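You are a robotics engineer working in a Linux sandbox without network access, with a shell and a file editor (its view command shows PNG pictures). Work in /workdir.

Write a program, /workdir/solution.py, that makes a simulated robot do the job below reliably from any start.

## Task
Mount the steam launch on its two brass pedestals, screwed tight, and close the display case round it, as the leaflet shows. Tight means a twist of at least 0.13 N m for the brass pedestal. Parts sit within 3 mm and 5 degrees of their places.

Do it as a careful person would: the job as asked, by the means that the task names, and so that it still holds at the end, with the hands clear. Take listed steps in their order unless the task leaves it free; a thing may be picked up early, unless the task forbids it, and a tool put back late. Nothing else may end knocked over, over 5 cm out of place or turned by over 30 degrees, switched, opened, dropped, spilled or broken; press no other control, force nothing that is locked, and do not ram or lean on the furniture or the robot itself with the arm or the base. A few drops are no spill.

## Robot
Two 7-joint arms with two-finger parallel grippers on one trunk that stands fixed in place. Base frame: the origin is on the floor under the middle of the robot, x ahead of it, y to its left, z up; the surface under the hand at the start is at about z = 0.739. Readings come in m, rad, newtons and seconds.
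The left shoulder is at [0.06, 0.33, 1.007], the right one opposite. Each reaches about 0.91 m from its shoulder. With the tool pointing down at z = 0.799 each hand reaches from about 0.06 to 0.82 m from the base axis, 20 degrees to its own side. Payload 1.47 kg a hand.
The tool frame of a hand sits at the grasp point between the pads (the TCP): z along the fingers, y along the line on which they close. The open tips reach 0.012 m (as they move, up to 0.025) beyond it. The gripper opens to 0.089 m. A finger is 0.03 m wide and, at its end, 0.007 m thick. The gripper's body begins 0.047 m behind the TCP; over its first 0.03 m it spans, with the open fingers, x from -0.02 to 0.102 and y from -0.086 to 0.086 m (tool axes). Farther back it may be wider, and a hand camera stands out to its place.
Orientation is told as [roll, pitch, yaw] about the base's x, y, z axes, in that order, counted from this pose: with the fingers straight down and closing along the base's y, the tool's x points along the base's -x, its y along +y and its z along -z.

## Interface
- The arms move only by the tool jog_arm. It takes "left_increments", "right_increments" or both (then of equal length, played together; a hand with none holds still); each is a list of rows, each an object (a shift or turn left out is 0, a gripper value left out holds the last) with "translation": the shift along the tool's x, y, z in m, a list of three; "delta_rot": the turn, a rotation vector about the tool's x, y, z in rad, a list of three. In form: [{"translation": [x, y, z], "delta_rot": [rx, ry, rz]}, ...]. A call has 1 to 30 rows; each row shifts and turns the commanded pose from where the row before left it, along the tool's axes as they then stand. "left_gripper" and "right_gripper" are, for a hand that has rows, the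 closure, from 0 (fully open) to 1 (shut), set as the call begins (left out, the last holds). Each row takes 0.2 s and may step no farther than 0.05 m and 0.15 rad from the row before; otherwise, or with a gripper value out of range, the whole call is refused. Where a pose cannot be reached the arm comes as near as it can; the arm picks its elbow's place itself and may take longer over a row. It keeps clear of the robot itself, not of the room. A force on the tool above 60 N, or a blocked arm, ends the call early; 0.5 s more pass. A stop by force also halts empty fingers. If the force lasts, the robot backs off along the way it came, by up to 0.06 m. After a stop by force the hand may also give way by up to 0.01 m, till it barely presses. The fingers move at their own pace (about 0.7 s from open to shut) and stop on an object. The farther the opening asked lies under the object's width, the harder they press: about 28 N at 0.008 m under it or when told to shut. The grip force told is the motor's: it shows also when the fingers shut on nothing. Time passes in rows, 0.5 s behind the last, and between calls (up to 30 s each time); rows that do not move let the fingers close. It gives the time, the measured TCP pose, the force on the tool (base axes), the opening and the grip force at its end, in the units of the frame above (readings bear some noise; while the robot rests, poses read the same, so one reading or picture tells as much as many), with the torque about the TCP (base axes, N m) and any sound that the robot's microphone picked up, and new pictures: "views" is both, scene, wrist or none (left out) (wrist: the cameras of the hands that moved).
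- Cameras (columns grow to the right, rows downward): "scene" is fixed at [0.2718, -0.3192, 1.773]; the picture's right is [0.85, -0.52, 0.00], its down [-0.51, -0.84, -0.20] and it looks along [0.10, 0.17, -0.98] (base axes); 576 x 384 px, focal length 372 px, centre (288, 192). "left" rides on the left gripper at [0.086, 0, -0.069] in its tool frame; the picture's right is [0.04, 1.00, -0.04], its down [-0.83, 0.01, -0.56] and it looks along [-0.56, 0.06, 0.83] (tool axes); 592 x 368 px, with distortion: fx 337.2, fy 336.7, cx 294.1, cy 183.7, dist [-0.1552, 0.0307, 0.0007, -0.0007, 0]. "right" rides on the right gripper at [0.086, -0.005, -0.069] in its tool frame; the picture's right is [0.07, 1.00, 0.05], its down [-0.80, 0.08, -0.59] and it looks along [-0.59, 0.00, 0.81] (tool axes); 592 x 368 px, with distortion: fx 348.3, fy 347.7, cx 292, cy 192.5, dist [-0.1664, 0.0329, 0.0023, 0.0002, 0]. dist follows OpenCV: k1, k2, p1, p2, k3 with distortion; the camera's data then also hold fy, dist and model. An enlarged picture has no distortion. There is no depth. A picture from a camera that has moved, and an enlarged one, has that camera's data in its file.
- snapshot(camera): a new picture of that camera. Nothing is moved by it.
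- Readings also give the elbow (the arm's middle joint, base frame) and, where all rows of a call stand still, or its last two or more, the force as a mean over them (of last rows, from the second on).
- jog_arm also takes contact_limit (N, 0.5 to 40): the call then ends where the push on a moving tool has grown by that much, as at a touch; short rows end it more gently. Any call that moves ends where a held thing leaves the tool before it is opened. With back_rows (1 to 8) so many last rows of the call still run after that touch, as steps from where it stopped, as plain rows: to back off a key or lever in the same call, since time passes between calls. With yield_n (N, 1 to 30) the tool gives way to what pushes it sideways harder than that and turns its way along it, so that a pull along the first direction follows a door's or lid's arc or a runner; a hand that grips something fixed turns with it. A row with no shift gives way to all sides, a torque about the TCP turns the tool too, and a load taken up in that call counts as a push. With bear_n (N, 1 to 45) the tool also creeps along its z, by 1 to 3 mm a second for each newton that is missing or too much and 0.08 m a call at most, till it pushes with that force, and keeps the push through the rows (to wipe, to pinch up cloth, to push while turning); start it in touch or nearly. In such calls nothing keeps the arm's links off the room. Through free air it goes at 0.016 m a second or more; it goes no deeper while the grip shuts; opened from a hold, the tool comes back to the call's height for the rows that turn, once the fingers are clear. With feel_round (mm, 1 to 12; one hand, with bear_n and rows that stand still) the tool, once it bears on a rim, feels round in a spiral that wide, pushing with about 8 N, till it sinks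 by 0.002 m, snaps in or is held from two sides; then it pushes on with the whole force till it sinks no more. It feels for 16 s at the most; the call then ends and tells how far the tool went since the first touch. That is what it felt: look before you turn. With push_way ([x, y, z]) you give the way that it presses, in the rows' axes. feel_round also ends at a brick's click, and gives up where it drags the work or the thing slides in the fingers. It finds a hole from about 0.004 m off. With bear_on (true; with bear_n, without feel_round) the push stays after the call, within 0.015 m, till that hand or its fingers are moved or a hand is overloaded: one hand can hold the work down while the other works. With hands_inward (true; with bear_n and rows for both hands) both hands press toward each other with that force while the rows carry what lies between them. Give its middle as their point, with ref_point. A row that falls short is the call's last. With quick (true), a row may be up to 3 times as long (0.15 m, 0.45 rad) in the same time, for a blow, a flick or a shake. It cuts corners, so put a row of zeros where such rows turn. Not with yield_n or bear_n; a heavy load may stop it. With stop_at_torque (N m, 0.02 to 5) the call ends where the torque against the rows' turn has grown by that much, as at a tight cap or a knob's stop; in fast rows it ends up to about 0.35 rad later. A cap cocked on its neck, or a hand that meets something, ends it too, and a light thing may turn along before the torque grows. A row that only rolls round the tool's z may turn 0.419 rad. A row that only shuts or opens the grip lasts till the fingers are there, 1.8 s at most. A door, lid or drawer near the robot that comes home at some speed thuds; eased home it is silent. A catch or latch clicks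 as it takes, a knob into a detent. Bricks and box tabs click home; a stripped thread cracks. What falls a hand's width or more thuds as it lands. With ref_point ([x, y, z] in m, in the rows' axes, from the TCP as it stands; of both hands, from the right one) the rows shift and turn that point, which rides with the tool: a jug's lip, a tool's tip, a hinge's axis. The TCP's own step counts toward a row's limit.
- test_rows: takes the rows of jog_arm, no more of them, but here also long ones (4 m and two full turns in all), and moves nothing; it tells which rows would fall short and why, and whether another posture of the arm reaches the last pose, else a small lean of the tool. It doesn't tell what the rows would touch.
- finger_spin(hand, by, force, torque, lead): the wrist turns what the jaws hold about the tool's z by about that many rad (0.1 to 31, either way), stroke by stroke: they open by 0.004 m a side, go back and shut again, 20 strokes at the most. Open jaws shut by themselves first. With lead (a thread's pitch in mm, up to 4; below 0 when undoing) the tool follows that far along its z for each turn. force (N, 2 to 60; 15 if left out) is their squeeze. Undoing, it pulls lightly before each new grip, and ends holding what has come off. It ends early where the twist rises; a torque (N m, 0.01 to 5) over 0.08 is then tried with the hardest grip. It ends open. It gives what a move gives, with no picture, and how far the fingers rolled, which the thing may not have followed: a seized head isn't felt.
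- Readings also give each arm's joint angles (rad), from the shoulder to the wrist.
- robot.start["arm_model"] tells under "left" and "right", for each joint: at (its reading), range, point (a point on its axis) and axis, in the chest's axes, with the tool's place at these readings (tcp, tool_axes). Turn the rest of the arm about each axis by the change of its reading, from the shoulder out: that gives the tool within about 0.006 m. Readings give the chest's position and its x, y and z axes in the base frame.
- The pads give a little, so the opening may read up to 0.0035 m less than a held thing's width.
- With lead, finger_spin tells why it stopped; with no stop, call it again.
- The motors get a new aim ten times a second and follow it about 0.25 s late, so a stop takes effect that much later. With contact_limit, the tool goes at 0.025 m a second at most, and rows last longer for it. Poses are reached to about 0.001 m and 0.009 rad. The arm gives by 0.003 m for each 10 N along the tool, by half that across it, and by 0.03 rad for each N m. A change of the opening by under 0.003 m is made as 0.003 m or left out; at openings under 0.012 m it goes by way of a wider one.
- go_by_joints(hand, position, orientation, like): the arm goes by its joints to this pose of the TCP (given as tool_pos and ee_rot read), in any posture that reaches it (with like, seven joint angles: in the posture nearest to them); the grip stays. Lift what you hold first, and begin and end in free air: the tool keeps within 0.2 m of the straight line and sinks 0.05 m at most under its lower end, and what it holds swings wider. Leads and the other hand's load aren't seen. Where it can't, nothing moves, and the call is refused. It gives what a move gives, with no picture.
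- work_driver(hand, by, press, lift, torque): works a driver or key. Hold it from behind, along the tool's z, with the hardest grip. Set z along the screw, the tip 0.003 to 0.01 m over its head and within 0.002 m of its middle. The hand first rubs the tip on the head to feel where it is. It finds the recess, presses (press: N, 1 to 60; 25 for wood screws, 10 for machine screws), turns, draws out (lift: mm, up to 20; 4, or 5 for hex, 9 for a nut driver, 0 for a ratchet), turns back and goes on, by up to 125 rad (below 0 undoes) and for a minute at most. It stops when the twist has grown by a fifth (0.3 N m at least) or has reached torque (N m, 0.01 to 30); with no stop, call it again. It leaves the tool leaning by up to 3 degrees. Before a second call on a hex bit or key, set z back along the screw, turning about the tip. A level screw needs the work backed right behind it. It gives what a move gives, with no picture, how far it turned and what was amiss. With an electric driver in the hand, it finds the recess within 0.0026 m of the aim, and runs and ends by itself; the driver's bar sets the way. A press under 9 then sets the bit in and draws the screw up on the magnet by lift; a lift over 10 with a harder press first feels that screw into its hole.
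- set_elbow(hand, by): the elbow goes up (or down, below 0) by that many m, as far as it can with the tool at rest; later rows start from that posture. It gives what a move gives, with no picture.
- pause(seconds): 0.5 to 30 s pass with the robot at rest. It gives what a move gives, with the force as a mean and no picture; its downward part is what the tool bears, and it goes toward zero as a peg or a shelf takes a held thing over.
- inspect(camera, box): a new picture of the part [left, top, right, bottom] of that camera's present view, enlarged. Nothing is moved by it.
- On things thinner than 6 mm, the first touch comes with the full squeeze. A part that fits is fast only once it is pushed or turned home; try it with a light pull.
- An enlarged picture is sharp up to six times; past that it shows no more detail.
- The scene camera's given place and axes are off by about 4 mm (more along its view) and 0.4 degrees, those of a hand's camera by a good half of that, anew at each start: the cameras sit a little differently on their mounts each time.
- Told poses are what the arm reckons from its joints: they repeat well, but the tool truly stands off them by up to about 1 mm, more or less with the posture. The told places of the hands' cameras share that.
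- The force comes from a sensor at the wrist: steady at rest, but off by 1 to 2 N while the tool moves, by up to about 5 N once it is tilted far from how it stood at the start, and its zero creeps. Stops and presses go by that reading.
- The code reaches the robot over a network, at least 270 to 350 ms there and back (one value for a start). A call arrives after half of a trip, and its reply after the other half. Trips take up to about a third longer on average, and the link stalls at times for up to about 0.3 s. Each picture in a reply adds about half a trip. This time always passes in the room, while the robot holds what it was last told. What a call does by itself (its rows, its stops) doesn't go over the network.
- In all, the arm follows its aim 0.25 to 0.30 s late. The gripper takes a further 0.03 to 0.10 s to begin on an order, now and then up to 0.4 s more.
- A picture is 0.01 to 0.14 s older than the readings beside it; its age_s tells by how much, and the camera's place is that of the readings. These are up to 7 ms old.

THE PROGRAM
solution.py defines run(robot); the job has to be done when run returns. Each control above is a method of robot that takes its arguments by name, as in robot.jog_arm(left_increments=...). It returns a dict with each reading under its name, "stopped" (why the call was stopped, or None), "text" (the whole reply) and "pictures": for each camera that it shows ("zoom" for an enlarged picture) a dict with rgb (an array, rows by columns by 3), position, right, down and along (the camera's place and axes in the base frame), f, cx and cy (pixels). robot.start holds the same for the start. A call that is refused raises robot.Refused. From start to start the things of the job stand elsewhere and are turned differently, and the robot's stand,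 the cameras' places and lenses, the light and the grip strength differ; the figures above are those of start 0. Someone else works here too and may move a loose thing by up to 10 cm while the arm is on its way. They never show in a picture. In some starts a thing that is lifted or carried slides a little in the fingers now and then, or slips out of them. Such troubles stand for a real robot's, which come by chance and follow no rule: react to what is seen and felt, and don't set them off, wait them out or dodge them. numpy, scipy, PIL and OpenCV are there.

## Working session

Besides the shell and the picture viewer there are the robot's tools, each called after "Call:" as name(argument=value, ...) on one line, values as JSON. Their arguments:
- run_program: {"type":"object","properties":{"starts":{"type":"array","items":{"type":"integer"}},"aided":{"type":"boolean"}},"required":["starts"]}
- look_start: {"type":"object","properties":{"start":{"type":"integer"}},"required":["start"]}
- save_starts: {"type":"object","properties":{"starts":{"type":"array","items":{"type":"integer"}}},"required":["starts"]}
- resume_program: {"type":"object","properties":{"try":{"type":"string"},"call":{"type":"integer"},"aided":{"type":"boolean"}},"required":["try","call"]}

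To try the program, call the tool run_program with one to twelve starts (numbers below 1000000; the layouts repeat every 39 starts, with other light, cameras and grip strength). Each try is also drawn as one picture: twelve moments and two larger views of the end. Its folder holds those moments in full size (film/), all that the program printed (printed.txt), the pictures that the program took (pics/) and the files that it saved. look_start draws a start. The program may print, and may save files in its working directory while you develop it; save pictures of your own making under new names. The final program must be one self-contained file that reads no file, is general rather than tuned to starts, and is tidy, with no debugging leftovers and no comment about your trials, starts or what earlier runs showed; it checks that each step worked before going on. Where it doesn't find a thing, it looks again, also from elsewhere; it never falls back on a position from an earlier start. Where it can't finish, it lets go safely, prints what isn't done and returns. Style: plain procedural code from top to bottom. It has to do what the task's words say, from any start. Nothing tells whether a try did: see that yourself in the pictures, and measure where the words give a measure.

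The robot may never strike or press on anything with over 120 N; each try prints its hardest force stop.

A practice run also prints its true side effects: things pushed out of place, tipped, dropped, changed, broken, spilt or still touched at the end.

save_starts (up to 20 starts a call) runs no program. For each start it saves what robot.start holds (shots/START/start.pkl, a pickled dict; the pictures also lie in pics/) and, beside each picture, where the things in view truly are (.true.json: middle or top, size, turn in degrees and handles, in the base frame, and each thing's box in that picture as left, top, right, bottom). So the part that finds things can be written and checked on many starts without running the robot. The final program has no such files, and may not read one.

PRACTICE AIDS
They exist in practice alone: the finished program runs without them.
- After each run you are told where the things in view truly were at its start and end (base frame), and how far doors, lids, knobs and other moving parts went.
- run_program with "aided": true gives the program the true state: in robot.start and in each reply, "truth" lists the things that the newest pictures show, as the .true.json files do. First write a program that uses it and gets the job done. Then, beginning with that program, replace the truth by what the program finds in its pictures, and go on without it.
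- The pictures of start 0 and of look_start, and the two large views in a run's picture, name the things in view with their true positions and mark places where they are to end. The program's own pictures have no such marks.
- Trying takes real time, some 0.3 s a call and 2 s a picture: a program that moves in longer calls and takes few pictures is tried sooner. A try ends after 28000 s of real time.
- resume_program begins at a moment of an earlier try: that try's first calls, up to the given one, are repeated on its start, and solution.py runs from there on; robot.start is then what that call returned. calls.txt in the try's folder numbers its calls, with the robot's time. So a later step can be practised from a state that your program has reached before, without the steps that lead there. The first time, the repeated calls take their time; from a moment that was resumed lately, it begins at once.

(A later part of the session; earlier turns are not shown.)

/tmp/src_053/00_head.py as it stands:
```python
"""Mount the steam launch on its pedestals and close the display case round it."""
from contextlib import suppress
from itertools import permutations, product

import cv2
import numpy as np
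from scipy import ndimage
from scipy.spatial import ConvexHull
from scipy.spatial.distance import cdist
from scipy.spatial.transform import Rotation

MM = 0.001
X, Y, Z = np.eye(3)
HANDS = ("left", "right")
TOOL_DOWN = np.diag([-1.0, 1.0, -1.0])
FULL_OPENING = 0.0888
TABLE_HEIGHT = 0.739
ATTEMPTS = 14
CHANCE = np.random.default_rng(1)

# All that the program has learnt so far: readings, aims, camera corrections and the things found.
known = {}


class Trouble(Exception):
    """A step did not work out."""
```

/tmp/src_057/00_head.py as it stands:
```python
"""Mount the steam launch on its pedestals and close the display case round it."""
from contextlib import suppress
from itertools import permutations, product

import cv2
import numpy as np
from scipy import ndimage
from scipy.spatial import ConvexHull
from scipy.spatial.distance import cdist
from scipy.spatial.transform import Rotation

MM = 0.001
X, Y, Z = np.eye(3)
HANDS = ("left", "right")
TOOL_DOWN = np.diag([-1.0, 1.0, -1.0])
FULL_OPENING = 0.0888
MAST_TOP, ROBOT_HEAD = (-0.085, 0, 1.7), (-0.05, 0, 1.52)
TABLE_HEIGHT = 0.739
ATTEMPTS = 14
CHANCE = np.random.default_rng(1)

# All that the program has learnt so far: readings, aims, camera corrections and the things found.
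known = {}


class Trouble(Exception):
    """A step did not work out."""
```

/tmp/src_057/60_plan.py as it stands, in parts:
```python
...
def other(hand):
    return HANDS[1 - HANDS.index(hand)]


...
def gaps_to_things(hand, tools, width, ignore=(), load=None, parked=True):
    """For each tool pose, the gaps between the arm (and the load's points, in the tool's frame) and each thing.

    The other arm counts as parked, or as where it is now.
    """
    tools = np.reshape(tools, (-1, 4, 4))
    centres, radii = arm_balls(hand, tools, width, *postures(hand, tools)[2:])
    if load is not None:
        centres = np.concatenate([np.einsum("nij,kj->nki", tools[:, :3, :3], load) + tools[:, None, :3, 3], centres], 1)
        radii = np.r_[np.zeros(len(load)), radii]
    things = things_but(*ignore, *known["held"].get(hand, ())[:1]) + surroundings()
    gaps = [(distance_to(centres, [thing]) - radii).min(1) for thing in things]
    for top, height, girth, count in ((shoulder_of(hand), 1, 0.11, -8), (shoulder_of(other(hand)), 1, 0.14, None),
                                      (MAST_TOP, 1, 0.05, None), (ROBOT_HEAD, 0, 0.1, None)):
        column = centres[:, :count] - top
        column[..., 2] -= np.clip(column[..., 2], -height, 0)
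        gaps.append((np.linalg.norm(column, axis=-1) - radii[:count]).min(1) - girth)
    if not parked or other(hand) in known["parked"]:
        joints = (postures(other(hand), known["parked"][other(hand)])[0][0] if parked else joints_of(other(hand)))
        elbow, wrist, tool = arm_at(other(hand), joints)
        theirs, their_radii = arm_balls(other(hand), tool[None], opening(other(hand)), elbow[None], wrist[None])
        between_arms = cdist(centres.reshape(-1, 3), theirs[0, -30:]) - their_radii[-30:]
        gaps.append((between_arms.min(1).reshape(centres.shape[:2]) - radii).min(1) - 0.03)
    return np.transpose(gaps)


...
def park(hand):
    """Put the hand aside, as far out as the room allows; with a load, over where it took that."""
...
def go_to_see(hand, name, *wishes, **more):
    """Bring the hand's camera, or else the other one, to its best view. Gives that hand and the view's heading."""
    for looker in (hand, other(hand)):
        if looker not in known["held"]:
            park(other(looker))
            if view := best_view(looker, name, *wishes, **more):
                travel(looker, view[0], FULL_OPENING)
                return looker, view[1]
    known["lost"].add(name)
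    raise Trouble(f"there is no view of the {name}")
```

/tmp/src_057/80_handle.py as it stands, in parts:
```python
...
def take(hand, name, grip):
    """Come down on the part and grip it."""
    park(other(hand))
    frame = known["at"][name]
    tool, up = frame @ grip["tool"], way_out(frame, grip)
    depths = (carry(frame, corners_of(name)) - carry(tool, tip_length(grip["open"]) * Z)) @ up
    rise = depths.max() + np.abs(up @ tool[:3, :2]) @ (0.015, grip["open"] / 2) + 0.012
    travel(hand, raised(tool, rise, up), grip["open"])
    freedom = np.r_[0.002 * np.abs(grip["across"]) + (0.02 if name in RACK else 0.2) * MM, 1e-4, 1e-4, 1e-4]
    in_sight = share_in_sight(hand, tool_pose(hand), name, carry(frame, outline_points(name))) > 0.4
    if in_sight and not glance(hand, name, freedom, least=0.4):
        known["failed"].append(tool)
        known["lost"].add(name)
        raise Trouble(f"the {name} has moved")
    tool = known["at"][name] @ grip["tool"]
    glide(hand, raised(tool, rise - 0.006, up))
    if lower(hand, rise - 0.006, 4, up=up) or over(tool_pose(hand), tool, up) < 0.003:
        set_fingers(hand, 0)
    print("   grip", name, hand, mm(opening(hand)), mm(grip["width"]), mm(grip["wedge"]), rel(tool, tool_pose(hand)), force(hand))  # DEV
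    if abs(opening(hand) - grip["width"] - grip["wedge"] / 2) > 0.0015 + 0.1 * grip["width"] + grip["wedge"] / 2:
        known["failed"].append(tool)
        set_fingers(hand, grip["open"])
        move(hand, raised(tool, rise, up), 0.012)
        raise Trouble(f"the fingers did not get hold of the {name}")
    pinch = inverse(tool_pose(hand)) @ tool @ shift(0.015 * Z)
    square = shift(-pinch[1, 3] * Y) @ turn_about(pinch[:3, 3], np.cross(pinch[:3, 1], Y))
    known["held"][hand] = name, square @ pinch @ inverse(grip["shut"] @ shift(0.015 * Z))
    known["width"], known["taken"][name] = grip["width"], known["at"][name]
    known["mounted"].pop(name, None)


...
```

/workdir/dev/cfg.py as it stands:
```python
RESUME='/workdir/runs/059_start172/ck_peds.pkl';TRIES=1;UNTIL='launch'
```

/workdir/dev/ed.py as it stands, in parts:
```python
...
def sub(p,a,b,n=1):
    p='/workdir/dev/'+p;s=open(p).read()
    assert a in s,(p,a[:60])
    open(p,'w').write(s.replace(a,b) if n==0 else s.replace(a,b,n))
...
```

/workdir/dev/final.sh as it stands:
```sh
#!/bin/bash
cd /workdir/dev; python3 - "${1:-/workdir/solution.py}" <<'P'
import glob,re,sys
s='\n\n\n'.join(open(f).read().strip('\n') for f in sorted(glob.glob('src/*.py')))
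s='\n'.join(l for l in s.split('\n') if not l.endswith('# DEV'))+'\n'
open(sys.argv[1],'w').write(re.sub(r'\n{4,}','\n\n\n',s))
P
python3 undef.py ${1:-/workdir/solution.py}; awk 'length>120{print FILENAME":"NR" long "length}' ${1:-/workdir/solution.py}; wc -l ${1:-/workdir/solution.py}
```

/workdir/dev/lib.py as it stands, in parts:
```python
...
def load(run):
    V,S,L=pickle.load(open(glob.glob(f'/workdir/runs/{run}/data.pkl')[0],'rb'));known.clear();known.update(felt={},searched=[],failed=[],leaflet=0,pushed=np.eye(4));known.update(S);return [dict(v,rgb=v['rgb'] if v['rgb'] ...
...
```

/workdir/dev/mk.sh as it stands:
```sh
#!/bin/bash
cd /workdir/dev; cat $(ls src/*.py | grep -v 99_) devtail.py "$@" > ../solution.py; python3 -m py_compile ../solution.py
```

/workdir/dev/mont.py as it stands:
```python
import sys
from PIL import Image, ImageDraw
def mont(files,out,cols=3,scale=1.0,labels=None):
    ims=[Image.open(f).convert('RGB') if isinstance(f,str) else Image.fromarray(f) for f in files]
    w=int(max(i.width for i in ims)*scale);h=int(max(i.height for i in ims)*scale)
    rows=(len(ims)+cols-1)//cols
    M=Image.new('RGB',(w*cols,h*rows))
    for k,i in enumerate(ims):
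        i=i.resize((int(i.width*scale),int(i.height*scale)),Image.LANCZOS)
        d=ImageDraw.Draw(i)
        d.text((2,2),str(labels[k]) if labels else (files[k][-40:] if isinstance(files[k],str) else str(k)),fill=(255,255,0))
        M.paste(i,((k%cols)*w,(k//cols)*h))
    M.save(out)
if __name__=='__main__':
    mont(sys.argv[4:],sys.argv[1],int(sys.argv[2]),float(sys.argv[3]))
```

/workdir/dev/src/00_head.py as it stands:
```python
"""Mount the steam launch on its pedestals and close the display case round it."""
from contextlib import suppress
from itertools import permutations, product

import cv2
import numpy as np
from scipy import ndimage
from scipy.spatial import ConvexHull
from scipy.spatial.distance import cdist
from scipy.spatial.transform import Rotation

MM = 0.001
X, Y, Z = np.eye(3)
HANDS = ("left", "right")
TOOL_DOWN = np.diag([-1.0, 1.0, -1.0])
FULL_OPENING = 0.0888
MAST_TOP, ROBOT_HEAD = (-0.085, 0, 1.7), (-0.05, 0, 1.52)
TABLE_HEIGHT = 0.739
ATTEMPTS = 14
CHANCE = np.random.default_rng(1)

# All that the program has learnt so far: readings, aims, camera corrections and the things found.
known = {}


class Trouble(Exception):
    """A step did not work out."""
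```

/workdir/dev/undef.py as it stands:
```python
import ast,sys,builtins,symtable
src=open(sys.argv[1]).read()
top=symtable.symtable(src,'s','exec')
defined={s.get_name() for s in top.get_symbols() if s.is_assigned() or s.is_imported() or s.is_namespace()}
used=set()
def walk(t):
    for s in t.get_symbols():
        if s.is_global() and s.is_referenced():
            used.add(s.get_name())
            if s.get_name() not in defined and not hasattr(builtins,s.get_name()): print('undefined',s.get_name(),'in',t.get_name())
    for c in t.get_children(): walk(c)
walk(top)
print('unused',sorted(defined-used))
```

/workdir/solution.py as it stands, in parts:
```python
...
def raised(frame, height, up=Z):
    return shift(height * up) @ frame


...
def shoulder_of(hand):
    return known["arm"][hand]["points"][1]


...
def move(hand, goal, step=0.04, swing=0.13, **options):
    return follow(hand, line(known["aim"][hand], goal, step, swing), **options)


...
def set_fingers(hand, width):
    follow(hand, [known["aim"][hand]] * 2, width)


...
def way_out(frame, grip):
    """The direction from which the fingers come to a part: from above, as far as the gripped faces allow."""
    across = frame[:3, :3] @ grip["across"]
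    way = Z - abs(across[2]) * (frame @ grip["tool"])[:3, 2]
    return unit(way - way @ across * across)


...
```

```bash
cd /workdir/dev; cat ../runs/058_start172/printed.txt | head -40; sed -n 150,240p ../runs/058_start172/calls.txt | cut -c1-260; ls ../runs/058_start172 ../runs/063_start172; cat lib.py | head -80; cat res.sh
```

```text
Trouble: the left hand was stopped on its way down
Trouble: the left hand was stopped on its way down
Trouble: the left hand was stopped on its way down
Trouble: the left hand was stopped on its way down
Trouble: the left hand was stopped on its way down
Trouble: the left hand was stopped on its way down
Trouble: the left hand was stopped on its way down
Trouble: the left hand was stopped on its way down
Trouble: the left hand was stopped on its way down
Trouble: the left hand was stopped on its way down
Trouble: the left hand was stopped on its way down
Trouble: the left hand was stopped on its way down
Trouble: the left hand was stopped on its way down
Trouble: the left hand was stopped on its way down
Not done, still to be mounted: launch, long pane 1, long pane 2, short pane 1, short pane 2, lid
150 402.4 s jog_arm
151 403.5 s jog_arm
152 404.6 s jog_arm
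153 406.0 s jog_arm
154 407.5 s jog_arm
155 414.1 s jog_arm
156 415.9 s go_by_joints
157 418.1 s jog_arm
158 420.1 s go_by_joints
159 424.8 s jog_arm
160 425.1 s inspect
161 431.8 s jog_arm
162 432.1 s inspect
163 440.8 s go_by_joints
164 444.9 s jog_arm
165 450.8 s jog_arm
166 451.1 s inspect
167 452.4 s jog_arm
168 455.1 s jog_arm
169 456.8 s jog_arm
170 458.6 s jog_arm
171 464.0 s jog_arm
172 464.4 s inspect
173 466.0 s jog_arm
174 466.3 s inspect
175 467.0 s inspect
176 468.7 s jog_arm
177 470.8 s jog_arm
178 478.0 s jog_arm
179 481.9 s jog_arm
180 483.0 s jog_arm
181 489.9 s jog_arm
182 493.8 s jog_arm
183 494.8 s jog_arm
184 501.2 s jog_arm
185 504.5 s jog_arm
186 505.6 s jog_arm
187 511.6 s jog_arm
188 514.9 s jog_arm
189 516.0 s jog_arm
190 522.7 s jog_arm
191 526.4 s jog_arm
192 527.4 s jog_arm
193 532.1 s jog_arm
194 535.0 s jog_arm
195 536.0 s jog_arm
196 537.5 s jog_arm
197 538.8 s jog_arm
198 539.9 s jog_arm
199 541.4 s jog_arm
200 542.6 s jog_arm
201 543.9 s jog_arm
202 545.2 s jog_arm
203 546.5 s jog_arm
204 547.8 s jog_arm
205 549.0 s jog_arm
206 550.9 s jog_arm
207 552.6 s jog_arm
208 552.9 s inspect
209 553.6 s inspect
210 555.3 s jog_arm
211 560.4 s jog_arm
212 562.4 s go_by_joints
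213 567.4 s jog_arm
214 569.9 s go_by_joints
215 571.2 s jog_arm
216 571.5 s inspect
217 576.2 s jog_arm
218 576.5 s inspect
219 585.0 s jog_arm
220 586.3 s jog_arm
221 590.9 s jog_arm
222 592.8 s go_by_joints
223 596.1 s jog_arm
224 596.4 s inspect
225 597.8 s jog_arm
226 599.4 s jog_arm
227 600.7 s jog_arm
228 607.4 s jog_arm
229 607.7 s inspect
230 612.0 s jog_arm
231 612.3 s inspect
232 621.2 s jog_arm
233 621.6 s inspect
234 622.9 s jog_arm
235 624.5 s jog_arm
236 625.8 s jog_arm
237 633.1 s jog_arm
238 634.1 s jog_arm
239 634.5 s snapshot
240 640.2 s jog_arm
../runs/058_start172:
calls.txt
film
film.png
pics
printed.txt
solution.py

../runs/063_start172:
calls.txt
ck_end.pkl
ck_t207.pkl
data.pkl
film
film.png
log.txt
pics
printed.txt
solution.py
import glob,pickle,json
src=''.join(open(f).read() for f in sorted(glob.glob('/workdir/dev/src/*.py')))+open('/workdir/dev/devtail.py').read()
open('/tmp/all_src.py','w').write(src)
exec(compile(src,'/tmp/all_src.py','exec'))
from mont import mont
def shot_truth(s):
    T={}
    for f in glob.glob('/workdir/shots/%s/pics/*.true.json'%s):
        d=json.load(open(f))
        for t in (d if isinstance(d,list) else d['things']):
            if 'centre' in t: T[(t['name'],tuple(t['centre']))]=t
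    return list(T.values())
SHOTS=sorted(int(x.split('/')[-1]) for x in glob.glob('/workdir/shots/*'))
def load(run):
    V,S,L=pickle.load(open(glob.glob(f'/workdir/runs/{run}/data.pkl')[0],'rb'));known.clear();known.update(felt={},searched=[],failed=[],leaflet=0,pushed=np.eye(4));known.update(S);return [dict(v,rgb=v['rgb'] if v['rgb'].ndim==3 else cv2.imdecode(v['rgb'],1)) for v in V],L
def draw(v,at,col=(255,0,255)):
    im=v['rgb'].copy()
    for n,F in at.items():
        P=visible_edges(v,shape_of(n),F,[])[0]
        if len(P):
            for p in project(v,place(F,P)): im[int(round(p[1])),int(round(p[0]))]=col; im[int(round(p[1])),int(round(p[0]))+1]=col
    return im
def heat(m): return np.clip(np.stack([m*90+0,m*90,-m*90],-1),0,255).astype(np.uint8)
def mid(n,F):
    c=corners_of(n);return carry(F,(c.min(0)+c.max(0))/2)
def why(h,tool,w,ign,lim=.004):
    c,r=arm_balls(h,tool[None],w,*postures(h,tool[None])[2:])
    for nm,th in [(m,(shape_of(m),F)) for m,F in known['at'].items() if m not in ign]+[('sur%d'%j,([x],known['at']['board'])) for j,x in enumerate(SURROUNDINGS)]:
        d=(distance_to(c,[th])-r)[0]
        if d.min()<lim: print('  ',nm,mm(d.min()),mm(carry(inverse(tool),c[0,d.argmin()])))
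def calls(L,a,b,h):
    c0=known.get('call0',0)-len(L) if False else 0
    for i in range(a-1,b):
        c,x,r=L[i]
        if h+'_tool_pos' in r: print(i+1,c[:4],len(x.get(h+'_increments',[])),x.get('contact_limit',''),mm(r[h+'_tool_pos']),r[h+'_contact_force'],mm(r[h+'_grip_width']),(r['stopped'] or '')[:70])
def ck(run,tag): known.update(pushed=np.eye(4)); known.update(pickle.load(open(f'/workdir/runs/{run}/ck_{tag}.pkl','rb')))
#!/bin/bash
cd /workdir/dev; if [ "$1" = none ]; then echo "RESUME=None;TRIES=${2:-1};UNTIL='$3'" > cfg.py; else echo "RESUME='$(ls /workdir/runs/$1/ck_$2.pkl)';TRIES=${3:-1};UNTIL='$4'" > cfg.py; grep "checkpoint $2 " -h /workdir/runs/$1/*.txt; fi; ./mk.sh cfg.py exp9.py
```

```bash
cd /workdir/dev; for r in 059 060 061 062 063; do echo == $r; ls ../runs/${r}_start172; tail -15 ../runs/${r}_start172/log.txt | cut -c1-220; done; cat devtail.py | head -120; cat exp9.py
```

```text
== 059
calls.txt
ck_end.pkl
ck_launch.pkl
ck_p1.pkl
ck_p2.pkl
ck_peds.pkl
ck_secure.pkl
ck_survey.pkl
data.pkl
film
film.png
log.txt
pics
printed.txt
solution.py
196 measure launch right 0.92 err [ 0.4 -0.4 -0.8] 1.0
196    plan launch [('right', 0.0, 0.0), ('left', -0.0, 0.0), ('left', -1.0, 1.0)]
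198    glance launch [0.87] [-0.05 -0.04  0.06] mm [0. 0. 0.] mrad err [ 0.5 -0.5 -0.7]
201    grip launch right 45.6 46.56 0 [ 0.16 -0.2   0.24] mm [-5.3  0.4  1. ] mrad [-0.3 -0.3  0.6]
201    inward launch 85.19 85.19 0 0.6
205    glance base [0.98, 0.98] [ 0.09  0.71 -0.  ] mm [ 0.  -0.  -0.1] mrad err [ 0.5  0.3 -0.7]
206    in hand launch 0.86 [0.54 0.16 0.12] mm [5.7 1.1 2.4] mrad err [ 0.3 -0.4 -1.1]
208    in hand launch 0.86 [ 0.03 -0.45 -0.7 ] mm [ 0.   1.6 -0. ] mrad err [ 0.3  0.1 -0.6]
209    over [ 0.28 -0.37  4.87] mm [ 2.7  1.2 -2.8] mrad
211    in hand launch 0.86 [-0.1   0.13  0.86] mm [0.7 0.  0.3] mrad err [ 0.2  0.  -1. ]
211    feel (0, 0, 0) [ 0.18 -0.23 -9.37] mm [ 3.4  1.2 -2.5] mrad [-0.6 -0.3 -0.7] [0.01, -0.03, -0.01]
215    push [-0.05 -0.2   0.6 ] mm [ 1.4  2.2 -0.5] mrad [-4.3 -3.5  9.9]
222 confirm launch 0.94 0.94 [0.08 0.52 0.02] mm [ 7.6 -2.9 -4.1] mrad
222 == checkpoint launch call 222 t 545.9 cpu 57 MB 227
222 == checkpoint end call 222 t 545.9 cpu 57 MB 227
== 060
calls.txt
film
film.png
printed.txt
solution.py
== 061
calls.txt
film
film.png
printed.txt
solution.py
== 062
calls.txt
film
film.png
printed.txt
solution.py
== 063
calls.txt
ck_end.pkl
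ck_t207.pkl
data.pkl
film
film.png
log.txt
pics
printed.txt
solution.py
191    plan launch [('right', 0.0, 0.0), ('left', -0.0, 0.0), ('left', -1.0, 1.0)]
193    elbow right [-0.13 -0.65 -0.41  2.27 -0.24  1.48  2.7 ] [-0.71 -0.58  0.    2.28  0.01  1.44  2.43] 7.4 [-0.4 -0.4  0.7] mm [-1.  2.  0.] mrad
195    elbow right [-0.22  0.25  1.32  1.97 -0.34  1.28  2.93] [ 1.01  0.07  0.01  1.98 -0.1   1.23  2.74] 32.37 [ 0.26 -0.23 -0.46] mm [ 2.  1. -0.] mrad
199 measure launch right 0.88 err [-0.2 -0.3 -0.1] 0.215
199    plan launch [('left', -1.31, 1.17), ('right', -1.38, 1.17)]
203    elbow left [ 0.28 -0.42  0.8   2.62 -0.36  1.41 -0.2 ] [ 1.07 -0.29  0.04  2.6  -0.55  1.53  0.01] 10.54 [-0.3  -0.16  0.25] mm [ 2.4  0.4 -1.2] mrad
205    glance launch [0.84] [0.45 0.31 0.05] mm [ 0. -0. -0.] mrad err [-0.4  0.1 -0.4]
207    [16] >> left hand out of reach, approached as far as the arm can: row 4 (row 4: the arm would meet the robot's body; short by 0.004 m and 0.0 rad)
207 Trouble: the left hand was stopped on its way down
207 == checkpoint t207 call 207 t 601.3 cpu 5 MB 124
207 == checkpoint end call 207 t 601.3 cpu 5 MB 124
# ---- development helpers
import pickle, time
np.set_printoptions(precision=4, suppress=True, linewidth=160)
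LOG = []
import builtins,os
def print(*a,**k):
    s=' '.join(map(str,a))
    if 'robot' not in known or not hasattr(known['robot'],'jog_arm'): return builtins.print(s)
    open('log.txt','a').write('%d %s\n'%(len(LOG)+known.get('call0',0),s))
    if s.startswith(('TROUBLE','Trace','Not done','Trouble','Done')) or '>>' in s: builtins.print(len(LOG)+known.get('call0',0),s[-900:])
_act = act
def act(control, **a):
    assert len(LOG)<1300,'too many calls'
    try:
        r = _act(control, **a)
    except known['robot'].Refused as e:
        print('REFUSED', control, e); raise
    except Trouble:
        LOG.append((control, a, {k: v for k, v in known['reading'].items() if k != 'pictures'})); raise
    LOG.append((control, a, {k: v for k, v in r.items() if k != 'pictures'}))
    if r['stopped'] and 'was asked' not in r['stopped'] and 'amount asked' not in r['stopped']: print('   [%d] stop:' % len(LOG), r['stopped'][:150])
    for l in r['text'].split('\n'):
        if l and control!='set_elbow' and not l.startswith(('left_','right_','chest','left joints','right joints','time','stopped','taken','stops so far','hardest press','head pan')) and 'cx and cy' not in l: print('   [%d] >> %s'%(len(LOG),l[:160]))
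    return r
def extra():
    return [l for l in known['reading']['text'].split('\n') if not l.startswith(('left_', 'right_', 'chest', 'left joints', 'right joints'))]
def truth(name):
    return [t for t in known['reading']['truth'] if t['name'] == name]

VIEWS=[]
_snapshot,_close_up=snapshot,close_up
def _keep(v):
    v['call']=len(LOG); v['at']={k:f.copy() for k,f in known['at'].items()}; VIEWS.append(v)
    for old in VIEWS[-12:-6]: old.pop('edges',None)
    return v
def snapshot(*a,**k): return _keep(_snapshot(*a,**k))
def close_up(*a,**k): return _keep(_close_up(*a,**k))
def state(): return {k:v for k,v in known.items() if k!='robot'}
def checkpoint(tag):
    import copy
    print('== checkpoint',tag,'call',len(LOG)+known.get('call0',0),'t',known['reading']['time_s'],'cpu',round(time.process_time()),'MB',__import__('resource').getrusage(0).ru_maxrss//1024)
    pickle.dump(dict(state(),call0=len(LOG)+known.get('call0',0)),open('ck_%s.pkl'%tag,'wb'))
def resume(robot,path):
    known.clear(); known.update(searched=[],failed=[],leaflet=0,pushed=np.eye(4)); known.update(pickle.load(open(path,'rb')),robot=robot); known['reading'].update(robot.start)
    for h in HANDS:
        if sum(apart(known['aim'][h],tool_pose(h)))>0.03: known['aim'][h]=tool_pose(h)
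def dump():
    checkpoint('end')
    for old in VIEWS: old.pop('edges',None)
    pickle.dump(([dict(v,rgb=cv2.imencode('.jpg',v['rgb'],[cv2.IMWRITE_JPEG_QUALITY,98,cv2.IMWRITE_JPEG_SAMPLING_FACTOR,0x111111])[1]) for v in VIEWS],state(),LOG),open('data.pkl','wb'))
def mm(v): return np.round(np.array(v)*1000,2)
def rel(a,b):
    e=inverse(a)@b; return '%s mm %s mrad'%(mm(e[:3,3]),np.round(turn_of(e)*1000,1))
def truth_frames(T=None):
    out={};n={}
    names={'display case base':'base','model steam launch':'launch','display case lid':'lid','brass pedestal':'pedestal','long pane':'long pane','short pane':'short pane','display case project board':'board'}
    for t in (T or known['reading']['truth']):
        k=names.get(t['name'])
        if not k: continue
        F=shift(t['centre'])@turn(Z*np.radians(t['yaw']))
        if k=='board': F=F@turn(Z*np.pi/2)@shift(Z*(.0117-t['size'][2]/2))
        else: F=F@turn(X*np.radians(t['tilt'] if 'pane' not in k else 0))@shift(-Z*t['size'][2]/2)
        if k in('pedestal','long pane','short pane'): n[k]=n.get(k,0)+1; k+=' %d'%n[k]
        out[k]=F
    return out
def err(n,F):
    T=known['reading'].get('truth')
    if not T: return ''
    c=corners_of(n);m=(c.min(0)+c.max(0))/2
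    d=[carry(F,m)-carry(G,m) for k,G in truth_frames([t for t in T if 'centre' in t and 'yaw' in t]).items() if kind_of(k)==kind_of(n)]
    return 'err %s'%mm(min(d,key=np.linalg.norm)).round(1) if d else ''

def true_hold(h):
    if 'truth' in known['reading']:
        n=known['held'][h][0];snapshot(h)
        print('   hold',n,err(n,known['at'][n]),[(t.get('tilt'),t['yaw']) for t in known['reading']['truth'] if t['name']==kind_of(n) and np.linalg.norm(t['centre']-middle_of(n))<.03])

# ---- fault injection: FAULTS maps a part's name to a list of row counts after which it is dropped
FAULTS={}
_act2=act
def act(control, **a):
    for h,(n,g) in list(known.get('held',{}).items()):
        rows=a.get(h+'_increments')
        if control=='jog_arm' and rows and FAULTS.get(n):
            k=FAULTS[n][0]
            if k>=len(rows): FAULTS[n][0]-=len(rows); continue
            FAULTS[n].pop(0)
            w=opening(h)
            if k: _act2(control,**{h+'_increments':rows[:k]})
            print('   FAULT',n,tool_pose(h)[:3,3])
            _act2(control,**{h+'_increments':rows[k:k+3],h+'_gripper':1-(w+.012)/FULL_OPENING})
            r=_act2(control,**{h+'_increments':[{'translation':[0,0,0]}]*2,h+'_gripper':1.0})
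            r['stopped']='dropped'
            return r
    return _act2(control,**a)

def run(robot):
  import traceback
  global ATTEMPTS
  ATTEMPTS=TRIES
  try:
    if RESUME: resume(robot,RESUME)
    else: wake(robot)
    if RESUME and 'ck_t' in RESUME: back_off()
    for tag,*a in [('survey',survey),('secure',secure_panes),('peds',mount_pair,'pedestal',mount_pedestal),('launch',mount_launch,'launch'),
      ('board',check_board),('shorts',mount_pair,'short pane',mount_pane),('longs',mount_pair,'long pane',mount_pane),('lid',mount_lid,'lid')]:
        if tag in known['done']: continue
        if not insist(*a): return
        known['done'].append(tag);checkpoint(tag)
        if tag==UNTIL: return
    clear_hands()
    print('Done')
  except Exception: print(traceback.format_exc())
  finally: dump()tail: cannot open '../runs/060_start172/log.txt' for reading: No such file or directory
tail: cannot open '../runs/061_start172/log.txt' for reading: No such file or directory
tail: cannot open '../runs/062_start172/log.txt' for reading: No such file or directory
```

View /workdir/runs/058_start172/film.png

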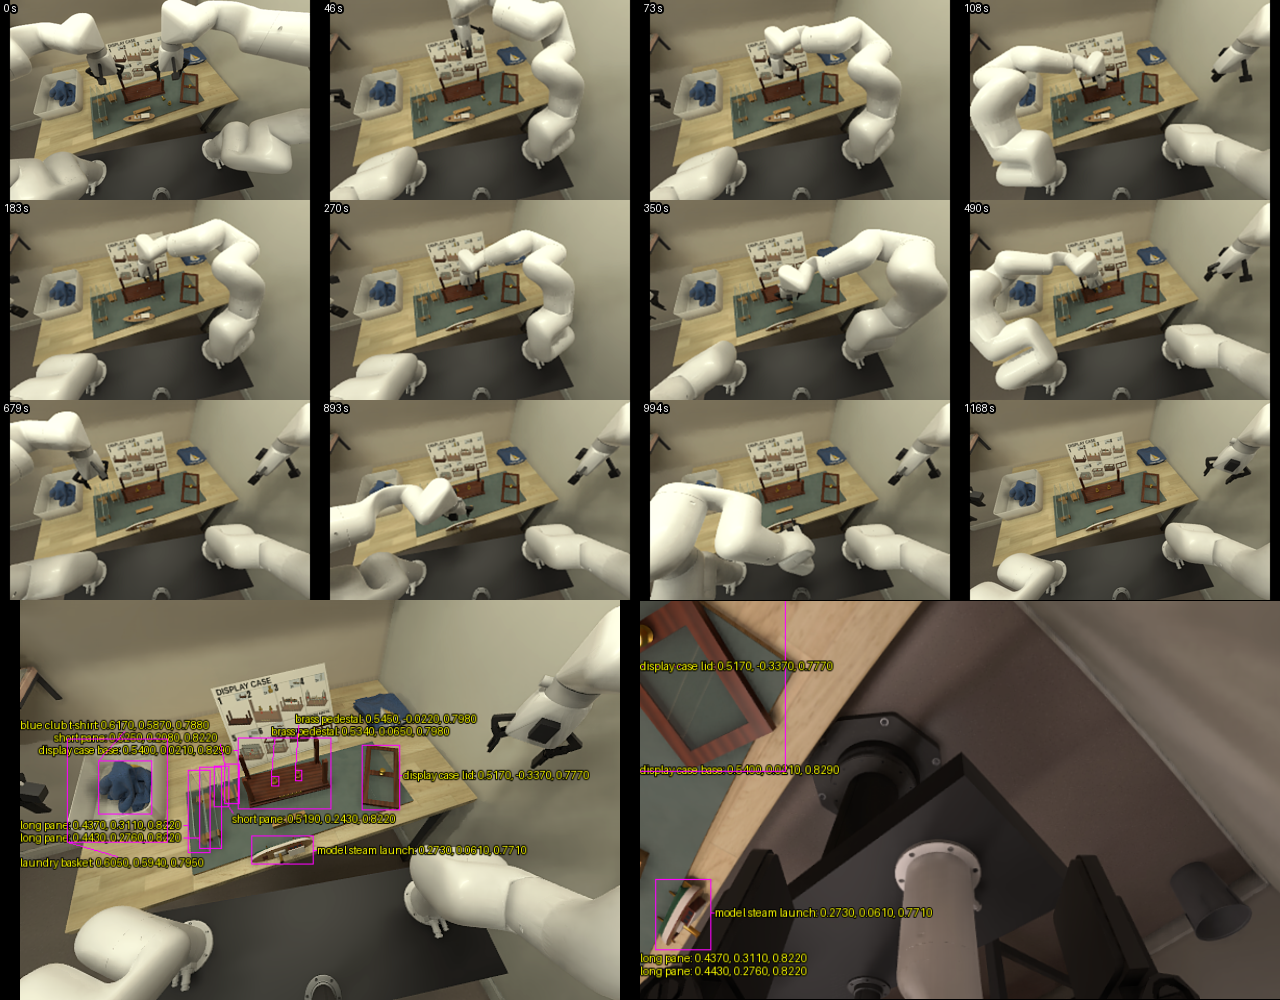

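```bash
cd /workdir/dev; cat src/40_camera.py | head -90; ./r <<'E'
import pickle
ims=[]
for s in (0,16,7):
    S=pickle.load(open(f'/workdir/shots/{s}/start.pkl','rb'))
    p=S['pictures']['scene']
    xs,ys=np.meshgrid(np.arange(0.5,-0.4,-0.002),np.arange(0.7,-0.7,-0.002),indexing='ij')
    P=np.stack([xs,ys,0*xs+0.74],-1)-p['position']
    u=p['cx']+p['f']*(P@p['right'])/(P@p['along']);v=p['cy']+p['f']*(P@p['down'])/(P@p['along'])
    im=cv2.remap(p['rgb'],u.astype(np.float32),v.astype(np.float32),cv2.INTER_LINEAR)
    im=(255*(im/255)**0.6).astype(np.uint8)
    for x in np.arange(-0.3,0.5,0.1): im[int(round((0.5-x)/0.002)),::4]=(255,0,0)
    for y in np.arange(-0.6,0.7,0.1): im[::4,int(round((0.7-y)/0.002))]=(255,0,0)
    im[250,:]=(0,255,0);im[:,350]=(0,255,0)
    ims.append(im)
cv2.imwrite('/tmp/plate.png',np.concatenate(ims[:2],1)[...,::-1])
E
```

```text
# ---------------------------------------------------------------- cameras

def as_view(picture, camera):
    view = {"rgb": picture["rgb"], "camera": camera, "told": camera_pose(picture),
            "focal": np.array([picture["f"], picture.get("fy", picture["f"])]),
            "centre": np.array([picture["cx"], picture["cy"]]) - 0.5, "dist": picture.get("dist"),
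            "held": {name: known["at"][name] for name, _ in known["held"].values()}}
    if camera in HANDS:
        view.update(tool=view["told"] @ inverse(known["mount"][camera]), width=opening(camera))
    return view


def eye_of(view):
    return view["told"] @ nudge(known["fix"][view["camera"]][:6])


def focal_of(view):
    return view["focal"] * (1 + known["fix"][view["camera"]][6])


def through_lens(view, local):
    """Pixels of points that are given in the camera's frame."""
    flat = local[..., :2] / np.maximum(local[..., 2:], 0.01)
    if view["dist"] is not None:
        k1, k2, p1, p2 = view["dist"][:4]
        x, y = flat[..., 0], flat[..., 1]
        r2 = np.minimum(x * x + y * y, 4)
        radial = 1 + k1 * r2 + k2 * r2 * r2
        flat = np.stack([x * radial + 2 * p1 * x * y + p2 * (r2 + 2 * x * x),
                         y * radial + p1 * (r2 + 2 * y * y) + 2 * p2 * x * y], -1)
    return np.where(local[..., 2:] > 0.01, flat * focal_of(view) + view["centre"], -1e4)


def project(view, points):
    return through_lens(view, carry(inverse(eye_of(view)), points))


def rays(view, pixels):
    flat = (np.reshape(pixels, (-1, 2)) - view["centre"]) / focal_of(view)
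    if view["dist"] is not None:
        flat = cv2.undistortPointsIter(flat[:, None], np.eye(3), np.array(view["dist"], float), None, None,
                                       (cv2.TERM_CRITERIA_COUNT, 30, 0))[:, 0]
    return unit(np.c_[flat, np.ones(len(flat))]) @ eye_of(view)[:3, :3].T


def in_frame(view, pixels, margin=2):
    height, width = view["rgb"].shape[:2]
    return np.all((pixels >= margin) & (pixels <= np.array([width, height]) - 1 - margin), -1)


def sample(image, pixels):
    flat = np.reshape(pixels, (-1, pixels.shape[-2], 2)).astype(np.float32)
    parts = [cv2.remap(image, flat[i:i + 30000], None, cv2.INTER_LINEAR, borderMode=cv2.BORDER_REPLICATE)
             for i in range(0, len(flat), 30000)]
    return np.concatenate(parts).reshape(pixels.shape[:-1] + image.shape[2:])


def behind_fingers(view, points):
    if "tool" not in view:
        return np.zeros(len(points), bool)
    if "fingers" not in view:
        view["fingers"] = [hull_planes(finger) for finger in finger_corners(view["width"])]
    to_tool = inverse(view["tool"])
    return hidden(carry(to_tool, eye_of(view)[:3, 3]), carry(to_tool, points), view["fingers"])


def foreseen_view(camera):
    """The camera's present view, without a new picture."""
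    view = as_view(known["lens"][camera], camera)
    if camera in HANDS:
        view.update(tool=tool_pose(camera), told=tool_pose(camera) @ known["mount"][camera])
    return view


def snapshot(camera):
    return as_view(act("snapshot", camera=camera)["pictures"][camera], camera)


def close_up(camera, points, margin=0.01):
    """An enlarged picture of the points with a margin (m) round them."""
    view = foreseen_view(camera)
    points = np.reshape(points, (-1, 3))
    pixels = project(view, points)
    size = np.array(view["rgb"].shape[1::-1])
    border = margin * view["focal"][0] / np.linalg.norm(points - view["told"][:3, 3], axis=1).min()
    low, high = np.clip(pixels.min(0) - border, 0, size), np.clip(pixels.max(0) + border, 0, size)
    half = np.maximum((high - low) / 2, size / 14)
    middle = np.clip((low + high) / 2, half, size - half)
    box = [int(round(edge)) for edge in (*(middle - half), *(middle + half))]
    return as_view(act("inspect", camera=camera, box=box)["pictures"]["zoom"], camera)
```

View /tmp/plate.png

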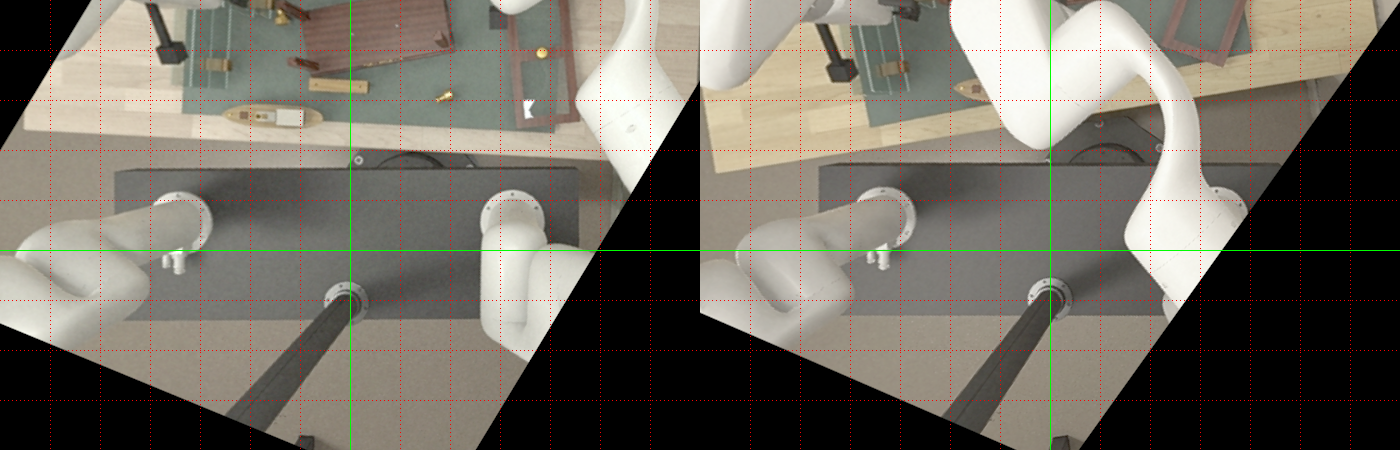

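```bash
cd /workdir/dev; cp -r src /tmp/src_058; cat > /tmp/e.py <<'E'
import sys; sys.path.insert(0,'/workdir/dev')
from ed import *
sub('src/00_head.py','''MAST_TOP, ROBOT_HEAD = (-0.085, 0, 1.7), (-0.05, 0, 1.52)
''','')
sub('src/00_head.py','''CHANCE = np.random.default_rng(1)
''','''CHANCE = np.random.default_rng(1)

# The robot's mast, head and plate as rounded boxes: the corner with the largest x, y and z, the size and the radius.
ROBOT_BODY = (((-0.085, 0, 1.7), (0, 0, 1), 0.05), ((-0.05, 0, 1.52), (0, 0, 0), 0.1),
              ((0.165, 0.46, 0.74), (0.3, 0.92, 0.1), 0.008))
''')
sub('src/60_plan.py','''    for top, height, girth, count in ((shoulder_of(hand), 1, 0.11, -8), (shoulder_of(other(hand)), 1, 0.14, None),
                                      (MAST_TOP, 1, 0.05, None), (ROBOT_HEAD, 0, 0.1, None)):
        column = centres[:, :count] - top
        column[..., 2] -= np.clip(column[..., 2], -height, 0)
        gaps.append((np.linalg.norm(column, axis=-1) - radii[:count]).min(1) - girth)
''','''    for corner, size, girth, count in ((shoulder_of(hand), Z, 0.11, -8), (shoulder_of(other(hand)), Z, 0.14, None),
                                       *((*part, None) for part in ROBOT_BODY)):
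        beyond = centres[:, :count] - np.clip(centres[:, :count], np.subtract(corner, size), corner)
        gaps.append((np.linalg.norm(beyond, axis=-1) - radii[:count]).min(1) - girth)
''')
sub('src/80_handle.py','''    """Come down on the part and grip it."""
    park(other(hand))
    frame = known["at"][name]
    tool, up = frame @ grip["tool"], way_out(frame, grip)
''','''    """Come down on the part and grip it. The grip counts as failed till it has worked."""
    park(other(hand))
    frame = known["at"][name]
    tool, up = frame @ grip["tool"], way_out(frame, grip)
    known["failed"].append(tool)
''')
sub('src/80_handle.py','''        known["failed"].append(tool)
        known["lost"].add(name)
''','''        known["lost"].add(name)
''')
sub('src/80_handle.py','''        known["failed"].append(tool)
        set_fingers(hand, grip["open"])
        move(hand, raised(tool, rise, up), 0.012)
        raise Trouble(f"the fingers did not get hold of the {name}")
''','''        set_fingers(hand, grip["open"])
        move(hand, raised(tool, rise, up), 0.012)
        raise Trouble(f"the fingers did not get hold of the {name}")
    known["failed"].pop()
''')
E
python3 /tmp/e.py; grep -n "MAST_TOP\|ROBOT_HEAD\|\"failed\"" src/*.py; for r in 060 061 062; do echo == $r; cat ../runs/${r}_start172/printed.txt | cut -c1-600 | head -30; done; cat ../runs/062_start172/solution.py | head -30;  sed -n 55,100p ../runs/058_start172/calls.txt | paste - - - -
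```

```text
src/60_plan.py:223:            known["failed"].append(goal)
src/60_plan.py:257:               for failed in known["failed"])
src/80_handle.py:23:    known["failed"].append(tool)
src/80_handle.py:41:    known["failed"].pop()
== 060
time_s: 233.6
left_tool_pos: [0.2977, 0.5303, 1.0669]
left_ee_rot: [0.0, 0.002, 2.7]
left_contact_force: [-0.2, 0.2, 0.3]
left_wrist_torque: [-0.02, -0.03, -0.01]
left_grip_width: 0.0887
left_grasp_force: 0.1
left_joint angles: [0.112, -0.719, -0.56, 2.258, -0.356, 1.524, -0.754]
left_elbow: [-0.0951, 0.375, 1.2572]
right_tool_pos: [0.5468, -0.0226, 0.8094]
right_ee_rot: [-0.004, 0.004, -2.944]
right_contact_force: [0.7, 1.6, 4.1]
right_wrist_torque: [-0.08, 0.06, 0.01]
right_grip_width: 0.0245
right_grasp_force: 27.8
right_joint angles: [0.876, 0.567, -0.36, 1.778, 0.26, 0.838, 0.195]
right_elbow: [0.201, -0.1889, 1.2282]
right joints allow a turn about the tool's z of: [3.316, -4.014]
chest position: [-0.0001, 0.0001, 1.007]
chest axes: [[1.0, 0.0, 0.0001], [0.0, 1.0, 0.0], [-0.0001, 0.0, 1.0]]
head pan, tilt: [-0.168, 0.986]
== 061
['time_s: 255.8', 'right_tool_pos: [0.5458, -0.0221, 0.8086]', 'right_ee_rot: [0.002, 0.004, -1.843]', 'right_contact_force: [-0.7, 1.8, 0.2]', 'right_wrist_torque: [0.03, 0.0, -0.1]', 'right_grip_width: 0.0245', 'right_grasp_force: 27.8', 'right_joint angles: [0.689, 0.541, -0.141, 1.784, 0.101, 0.82, -0.799]', 'right_elbow: [0.216, -0.2109, 1.2312]', "right joints allow a turn about the tool's z of: [4.363, -2.793]", 'head pan, tilt: [-0.168, 0.986]', 'stopped in row 18 (right hand): the torque grew by the amount asked; the commanded pose is now the measured one']
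== 062
['time_s: 250.3', 'right_tool_pos: [0.5456, -0.0231, 0.8089]', 'right_ee_rot: [0.002, 0.0, 0.192]', 'right_contact_force: [0.0, 0.2, 0.1]', 'right_wrist_torque: [-0.03, 0.03, -0.01]', 'right_grip_width: 0.0352', 'right_grasp_force: 0.0', 'right_joint angles: [0.363, 0.548, 0.229, 1.784, -0.157, 0.827, -2.669]', 'right_elbow: [0.239, -0.2489, 1.2312]', "right joints allow a turn about the tool's z of: [6.283, -0.873]", 'head pan, tilt: [-0.168, 0.986]']
def run(robot):
    print([l for l in robot.start['text'].split('\n') if not l.startswith(('left','chest'))])
55 134.7 s snapshot	56 137.9 s jog_arm	57 138.3 s snapshot	58 141.3 s jog_arm
59 141.6 s snapshot	60 148.0 s jog_arm	61 153.1 s jog_arm	62 153.4 s inspect
63 158.9 s jog_arm	64 159.2 s inspect	65 168.0 s jog_arm	66 168.3 s inspect
67 169.7 s jog_arm	68 172.3 s jog_arm	69 173.8 s jog_arm	70 176.1 s jog_arm
71 183.2 s jog_arm	72 184.2 s jog_arm	73 184.6 s inspect	74 186.2 s jog_arm
75 186.6 s inspect	76 187.2 s inspect	77 188.9 s jog_arm	78 191.0 s jog_arm
79 198.7 s jog_arm	80 202.4 s jog_arm	81 203.5 s jog_arm	82 210.2 s jog_arm
83 213.4 s jog_arm	84 214.5 s jog_arm	85 221.0 s jog_arm	86 224.7 s jog_arm
87 225.8 s jog_arm	88 233.6 s jog_arm	89 237.8 s jog_arm	90 238.9 s jog_arm
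91 246.0 s jog_arm	92 249.2 s jog_arm	93 250.3 s jog_arm	94 255.8 s jog_arm
95 258.7 s jog_arm	96 259.8 s jog_arm	97 261.2 s jog_arm	98 262.5 s jog_arm
99 263.6 s jog_arm	100 264.6 s jog_arm		
```

```bash
cd /workdir/dev; ./res.sh 059_start172 peds 6 launch; grep -n "call0\|call " ../runs/063_start172/log.txt | head -3; head -3 ../runs/063_start172/calls.txt
```

```text
191 == checkpoint peds call 191 t 478.9 cpu 51 MB 226
10:207 == checkpoint t207 call 207 t 601.3 cpu 5 MB 124
11:207 == checkpoint end call 207 t 601.3 cpu 5 MB 124
1 1.5 s go_by_joints
2 7.8 s jog_arm
3 8.1 s snapshot
```

Call:
resume_program(try="058_start172", call=210, aided=true)

```text
start 172: the program ran to its end; ended at 643 s after 39 calls; force stops 0; side effects: none; picture: runs/064_start172/film.png
truly, at the start (base frame, m): display case base middle [0.54, 0.021, 0.829], turned -81.0 degrees; model steam launch middle [0.313, 0.068, 0.8], turned 87.0 degrees; display case lid middle [0.517, -0.329, 0.777], turned 161.0 degrees; long pane middle [0.429, 0.331, 0.822], turned 11.0 degrees; short pane middle [0.512, 0.264, 0.822], turned 11.0 degrees; long pane middle [0.436, 0.297, 0.822], turned 11.0 degrees; short pane middle [0.519, 0.228, 0.822], turned 11.0 degrees; brass pedestal middle [0.448, -0.11, 0.773], turned 109.0 degrees; brass pedestal middle [0.4, -0.146, 0.776], turned 127.0 degrees; display case project board middle [0.473, 0.006, 0.765], turned -79.0 degrees; display case leaflet middle [0.784, 0.01, 0.881], turned -77.0 degrees
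truly, at the end (base frame, m): display case base middle [0.54, 0.021, 0.829], turned -83.0 degrees; model steam launch middle [0.54, 0.021, 0.84], turned -83.0 degrees; display case lid middle [0.517, -0.337, 0.777], turned 161.0 degrees; long pane middle [0.437, 0.311, 0.822], turned 10.0 degrees; short pane middle [0.519, 0.243, 0.822], turned 10.0 degrees; long pane middle [0.443, 0.276, 0.822], turned 10.0 degrees; short pane middle [0.525, 0.208, 0.822], turned 10.0 degrees; brass pedestal middle [0.534, 0.065, 0.798], turned 139.0 degrees; brass pedestal middle [0.545, -0.022, 0.798], turned -48.0 degrees; display case project board middle [0.476, -0.012, 0.765], turned -80.0 degrees; display case leaflet middle [0.784, 0.01, 0.881], turned -77.0 degrees
```

```bash
cd /workdir/dev; cut -c1-200 ../runs/064_start172/log.txt; ./final.sh; wc -l ../solution.py; diff ../solution.py solution_058.keep
```

```text
191    plan launch [('right', 0.0, 0.0), ('left', -0.0, 0.0), ('left', -1.0, 1.0)]
193    elbow right [-0.13 -0.65 -0.41  2.27 -0.24  1.48  2.7 ] [-0.71 -0.58  0.01  2.28  0.01  1.44  2.43] 7.4 [-0.3 -0.4  0.5] mm [-1.  2.  0.] mrad
195    elbow right [-0.21  0.25  1.32  1.97 -0.34  1.28  2.92] [ 1.02  0.07 -0.    1.98 -0.1   1.23  2.74] 31.72 [-0.38  0.14 -0.07] mm [1.8 2.  0.9] mrad
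199 measure launch right 0.87 err [-0.6 -0.2 -0.2] 0.218
199    plan launch [('left', -1.35, 1.17), ('right', -1.41, 1.35)]
203    elbow left [-0.22 -0.83  0.78  2.65 -0.05  1.44  1.02] [ 0.64 -0.56  0.04  2.62 -0.43  1.58  1.49] 20.16 [0.05 0.15 0.43] mm [-1.7 -3.   0.8] mrad
205    glance launch [0.79] [0.21 0.09 0.11] mm [-0.  0. -0.] mrad err [-0.7  0.  -0.3]
208    grip launch left 50.8 50.7 0 [ 0.38 -0.38  0.2 ] mm [-5.3  4.7  0.8] mrad [-0.9  2.5 -3.3]
208    inward launch 90.0 60.0 0 0.6
213    glance base [0.98, 0.97] [-0.18 -0.47  0.  ] mm [ -0.    0.  -17.2] mrad err [-0.7  0.4 -0.7]
214    in hand launch 0.93 [ 0.46  0.22 -0.79] mm [ 0.4 -9.9 -5.4] mrad err [-0.5 -0.4 -1. ]
216    in hand launch 0.95 [ 0.15 -0.48  0.44] mm [-4.7  3.1  2.9] mrad err [-0.8 -0.1 -0.9]
217    over [ 0.03 -0.61  4.95] mm [-3.2  2.  -1.2] mrad
219    in hand launch 0.95 [-0.21  0.49  0.38] mm [ 0.4 -0.1  1.8] mrad err [ 0.3 -0.6 -0.4]
219    feel (0, 0, 0) [-0.08 -0.13 -9.77] mm [-2.7  1.9  0.6] mrad [ 0.1  0.5 -1.3] [-0.12, -0.09, -0.07]
223    push [0.27 0.64 0.68] mm [-2.7 -0.1  0.2] mrad [-2.9  3.1  9.4]
230 confirm launch 0.96 0.94 [0.4  0.25 0.42] mm [ 7.4 -0.9 -0.1] mrad
230 == checkpoint launch call 230 t 642.3 cpu 7 MB 124
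230 == checkpoint end call 230 t 642.3 cpu 7 MB 124
unused ['run', 'skin_of']
2552 /workdir/solution.py
2552 ../solution.py
16a17
> MAST_TOP, ROBOT_HEAD = (-0.085, 0, 1.7), (-0.05, 0, 1.52)
21,24d21
< # The robot's mast, head and plate as rounded boxes: the corner with the largest x, y and z, the size and the radius.
< ROBOT_BODY = (((-0.085, 0, 1.7), (0, 0, 1), 0.05), ((-0.05, 0, 1.52), (0, 0, 0), 0.1),
<               ((0.165, 0.46, 0.74), (0.3, 0.92, 0.1), 0.008))
< 
1156,1159c1153,1157
<     for corner, size, girth, count in ((shoulder_of(hand), Z, 0.11, -8), (shoulder_of(other(hand)), Z, 0.14, None),
<                                        *((*part, None) for part in ROBOT_BODY)):
<         beyond = centres[:, :count] - np.clip(centres[:, :count], np.subtract(corner, size), corner)
<         gaps.append((np.linalg.norm(beyond, axis=-1) - radii[:count]).min(1) - girth)
---
>     for top, height, girth, count in ((shoulder_of(hand), 1, 0.11, -8), (shoulder_of(other(hand)), 1, 0.14, None),
>                                       (MAST_TOP, 1, 0.05, None), (ROBOT_HEAD, 0, 0.1, None)):
>         column = centres[:, :count] - top
>         column[..., 2] -= np.clip(column[..., 2], -height, 0)
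>         gaps.append((np.linalg.norm(column, axis=-1) - radii[:count]).min(1) - girth)
1872c1870
<     """Come down on the part and grip it. The grip counts as failed till it has worked."""
---
>     """Come down on the part and grip it."""
1876d1873
<     known["failed"].append(tool)
1882a1880
>         known["failed"].append(tool)
1889a1888
>         known["failed"].append(tool)
1893d1891
<     known["failed"].pop()
```

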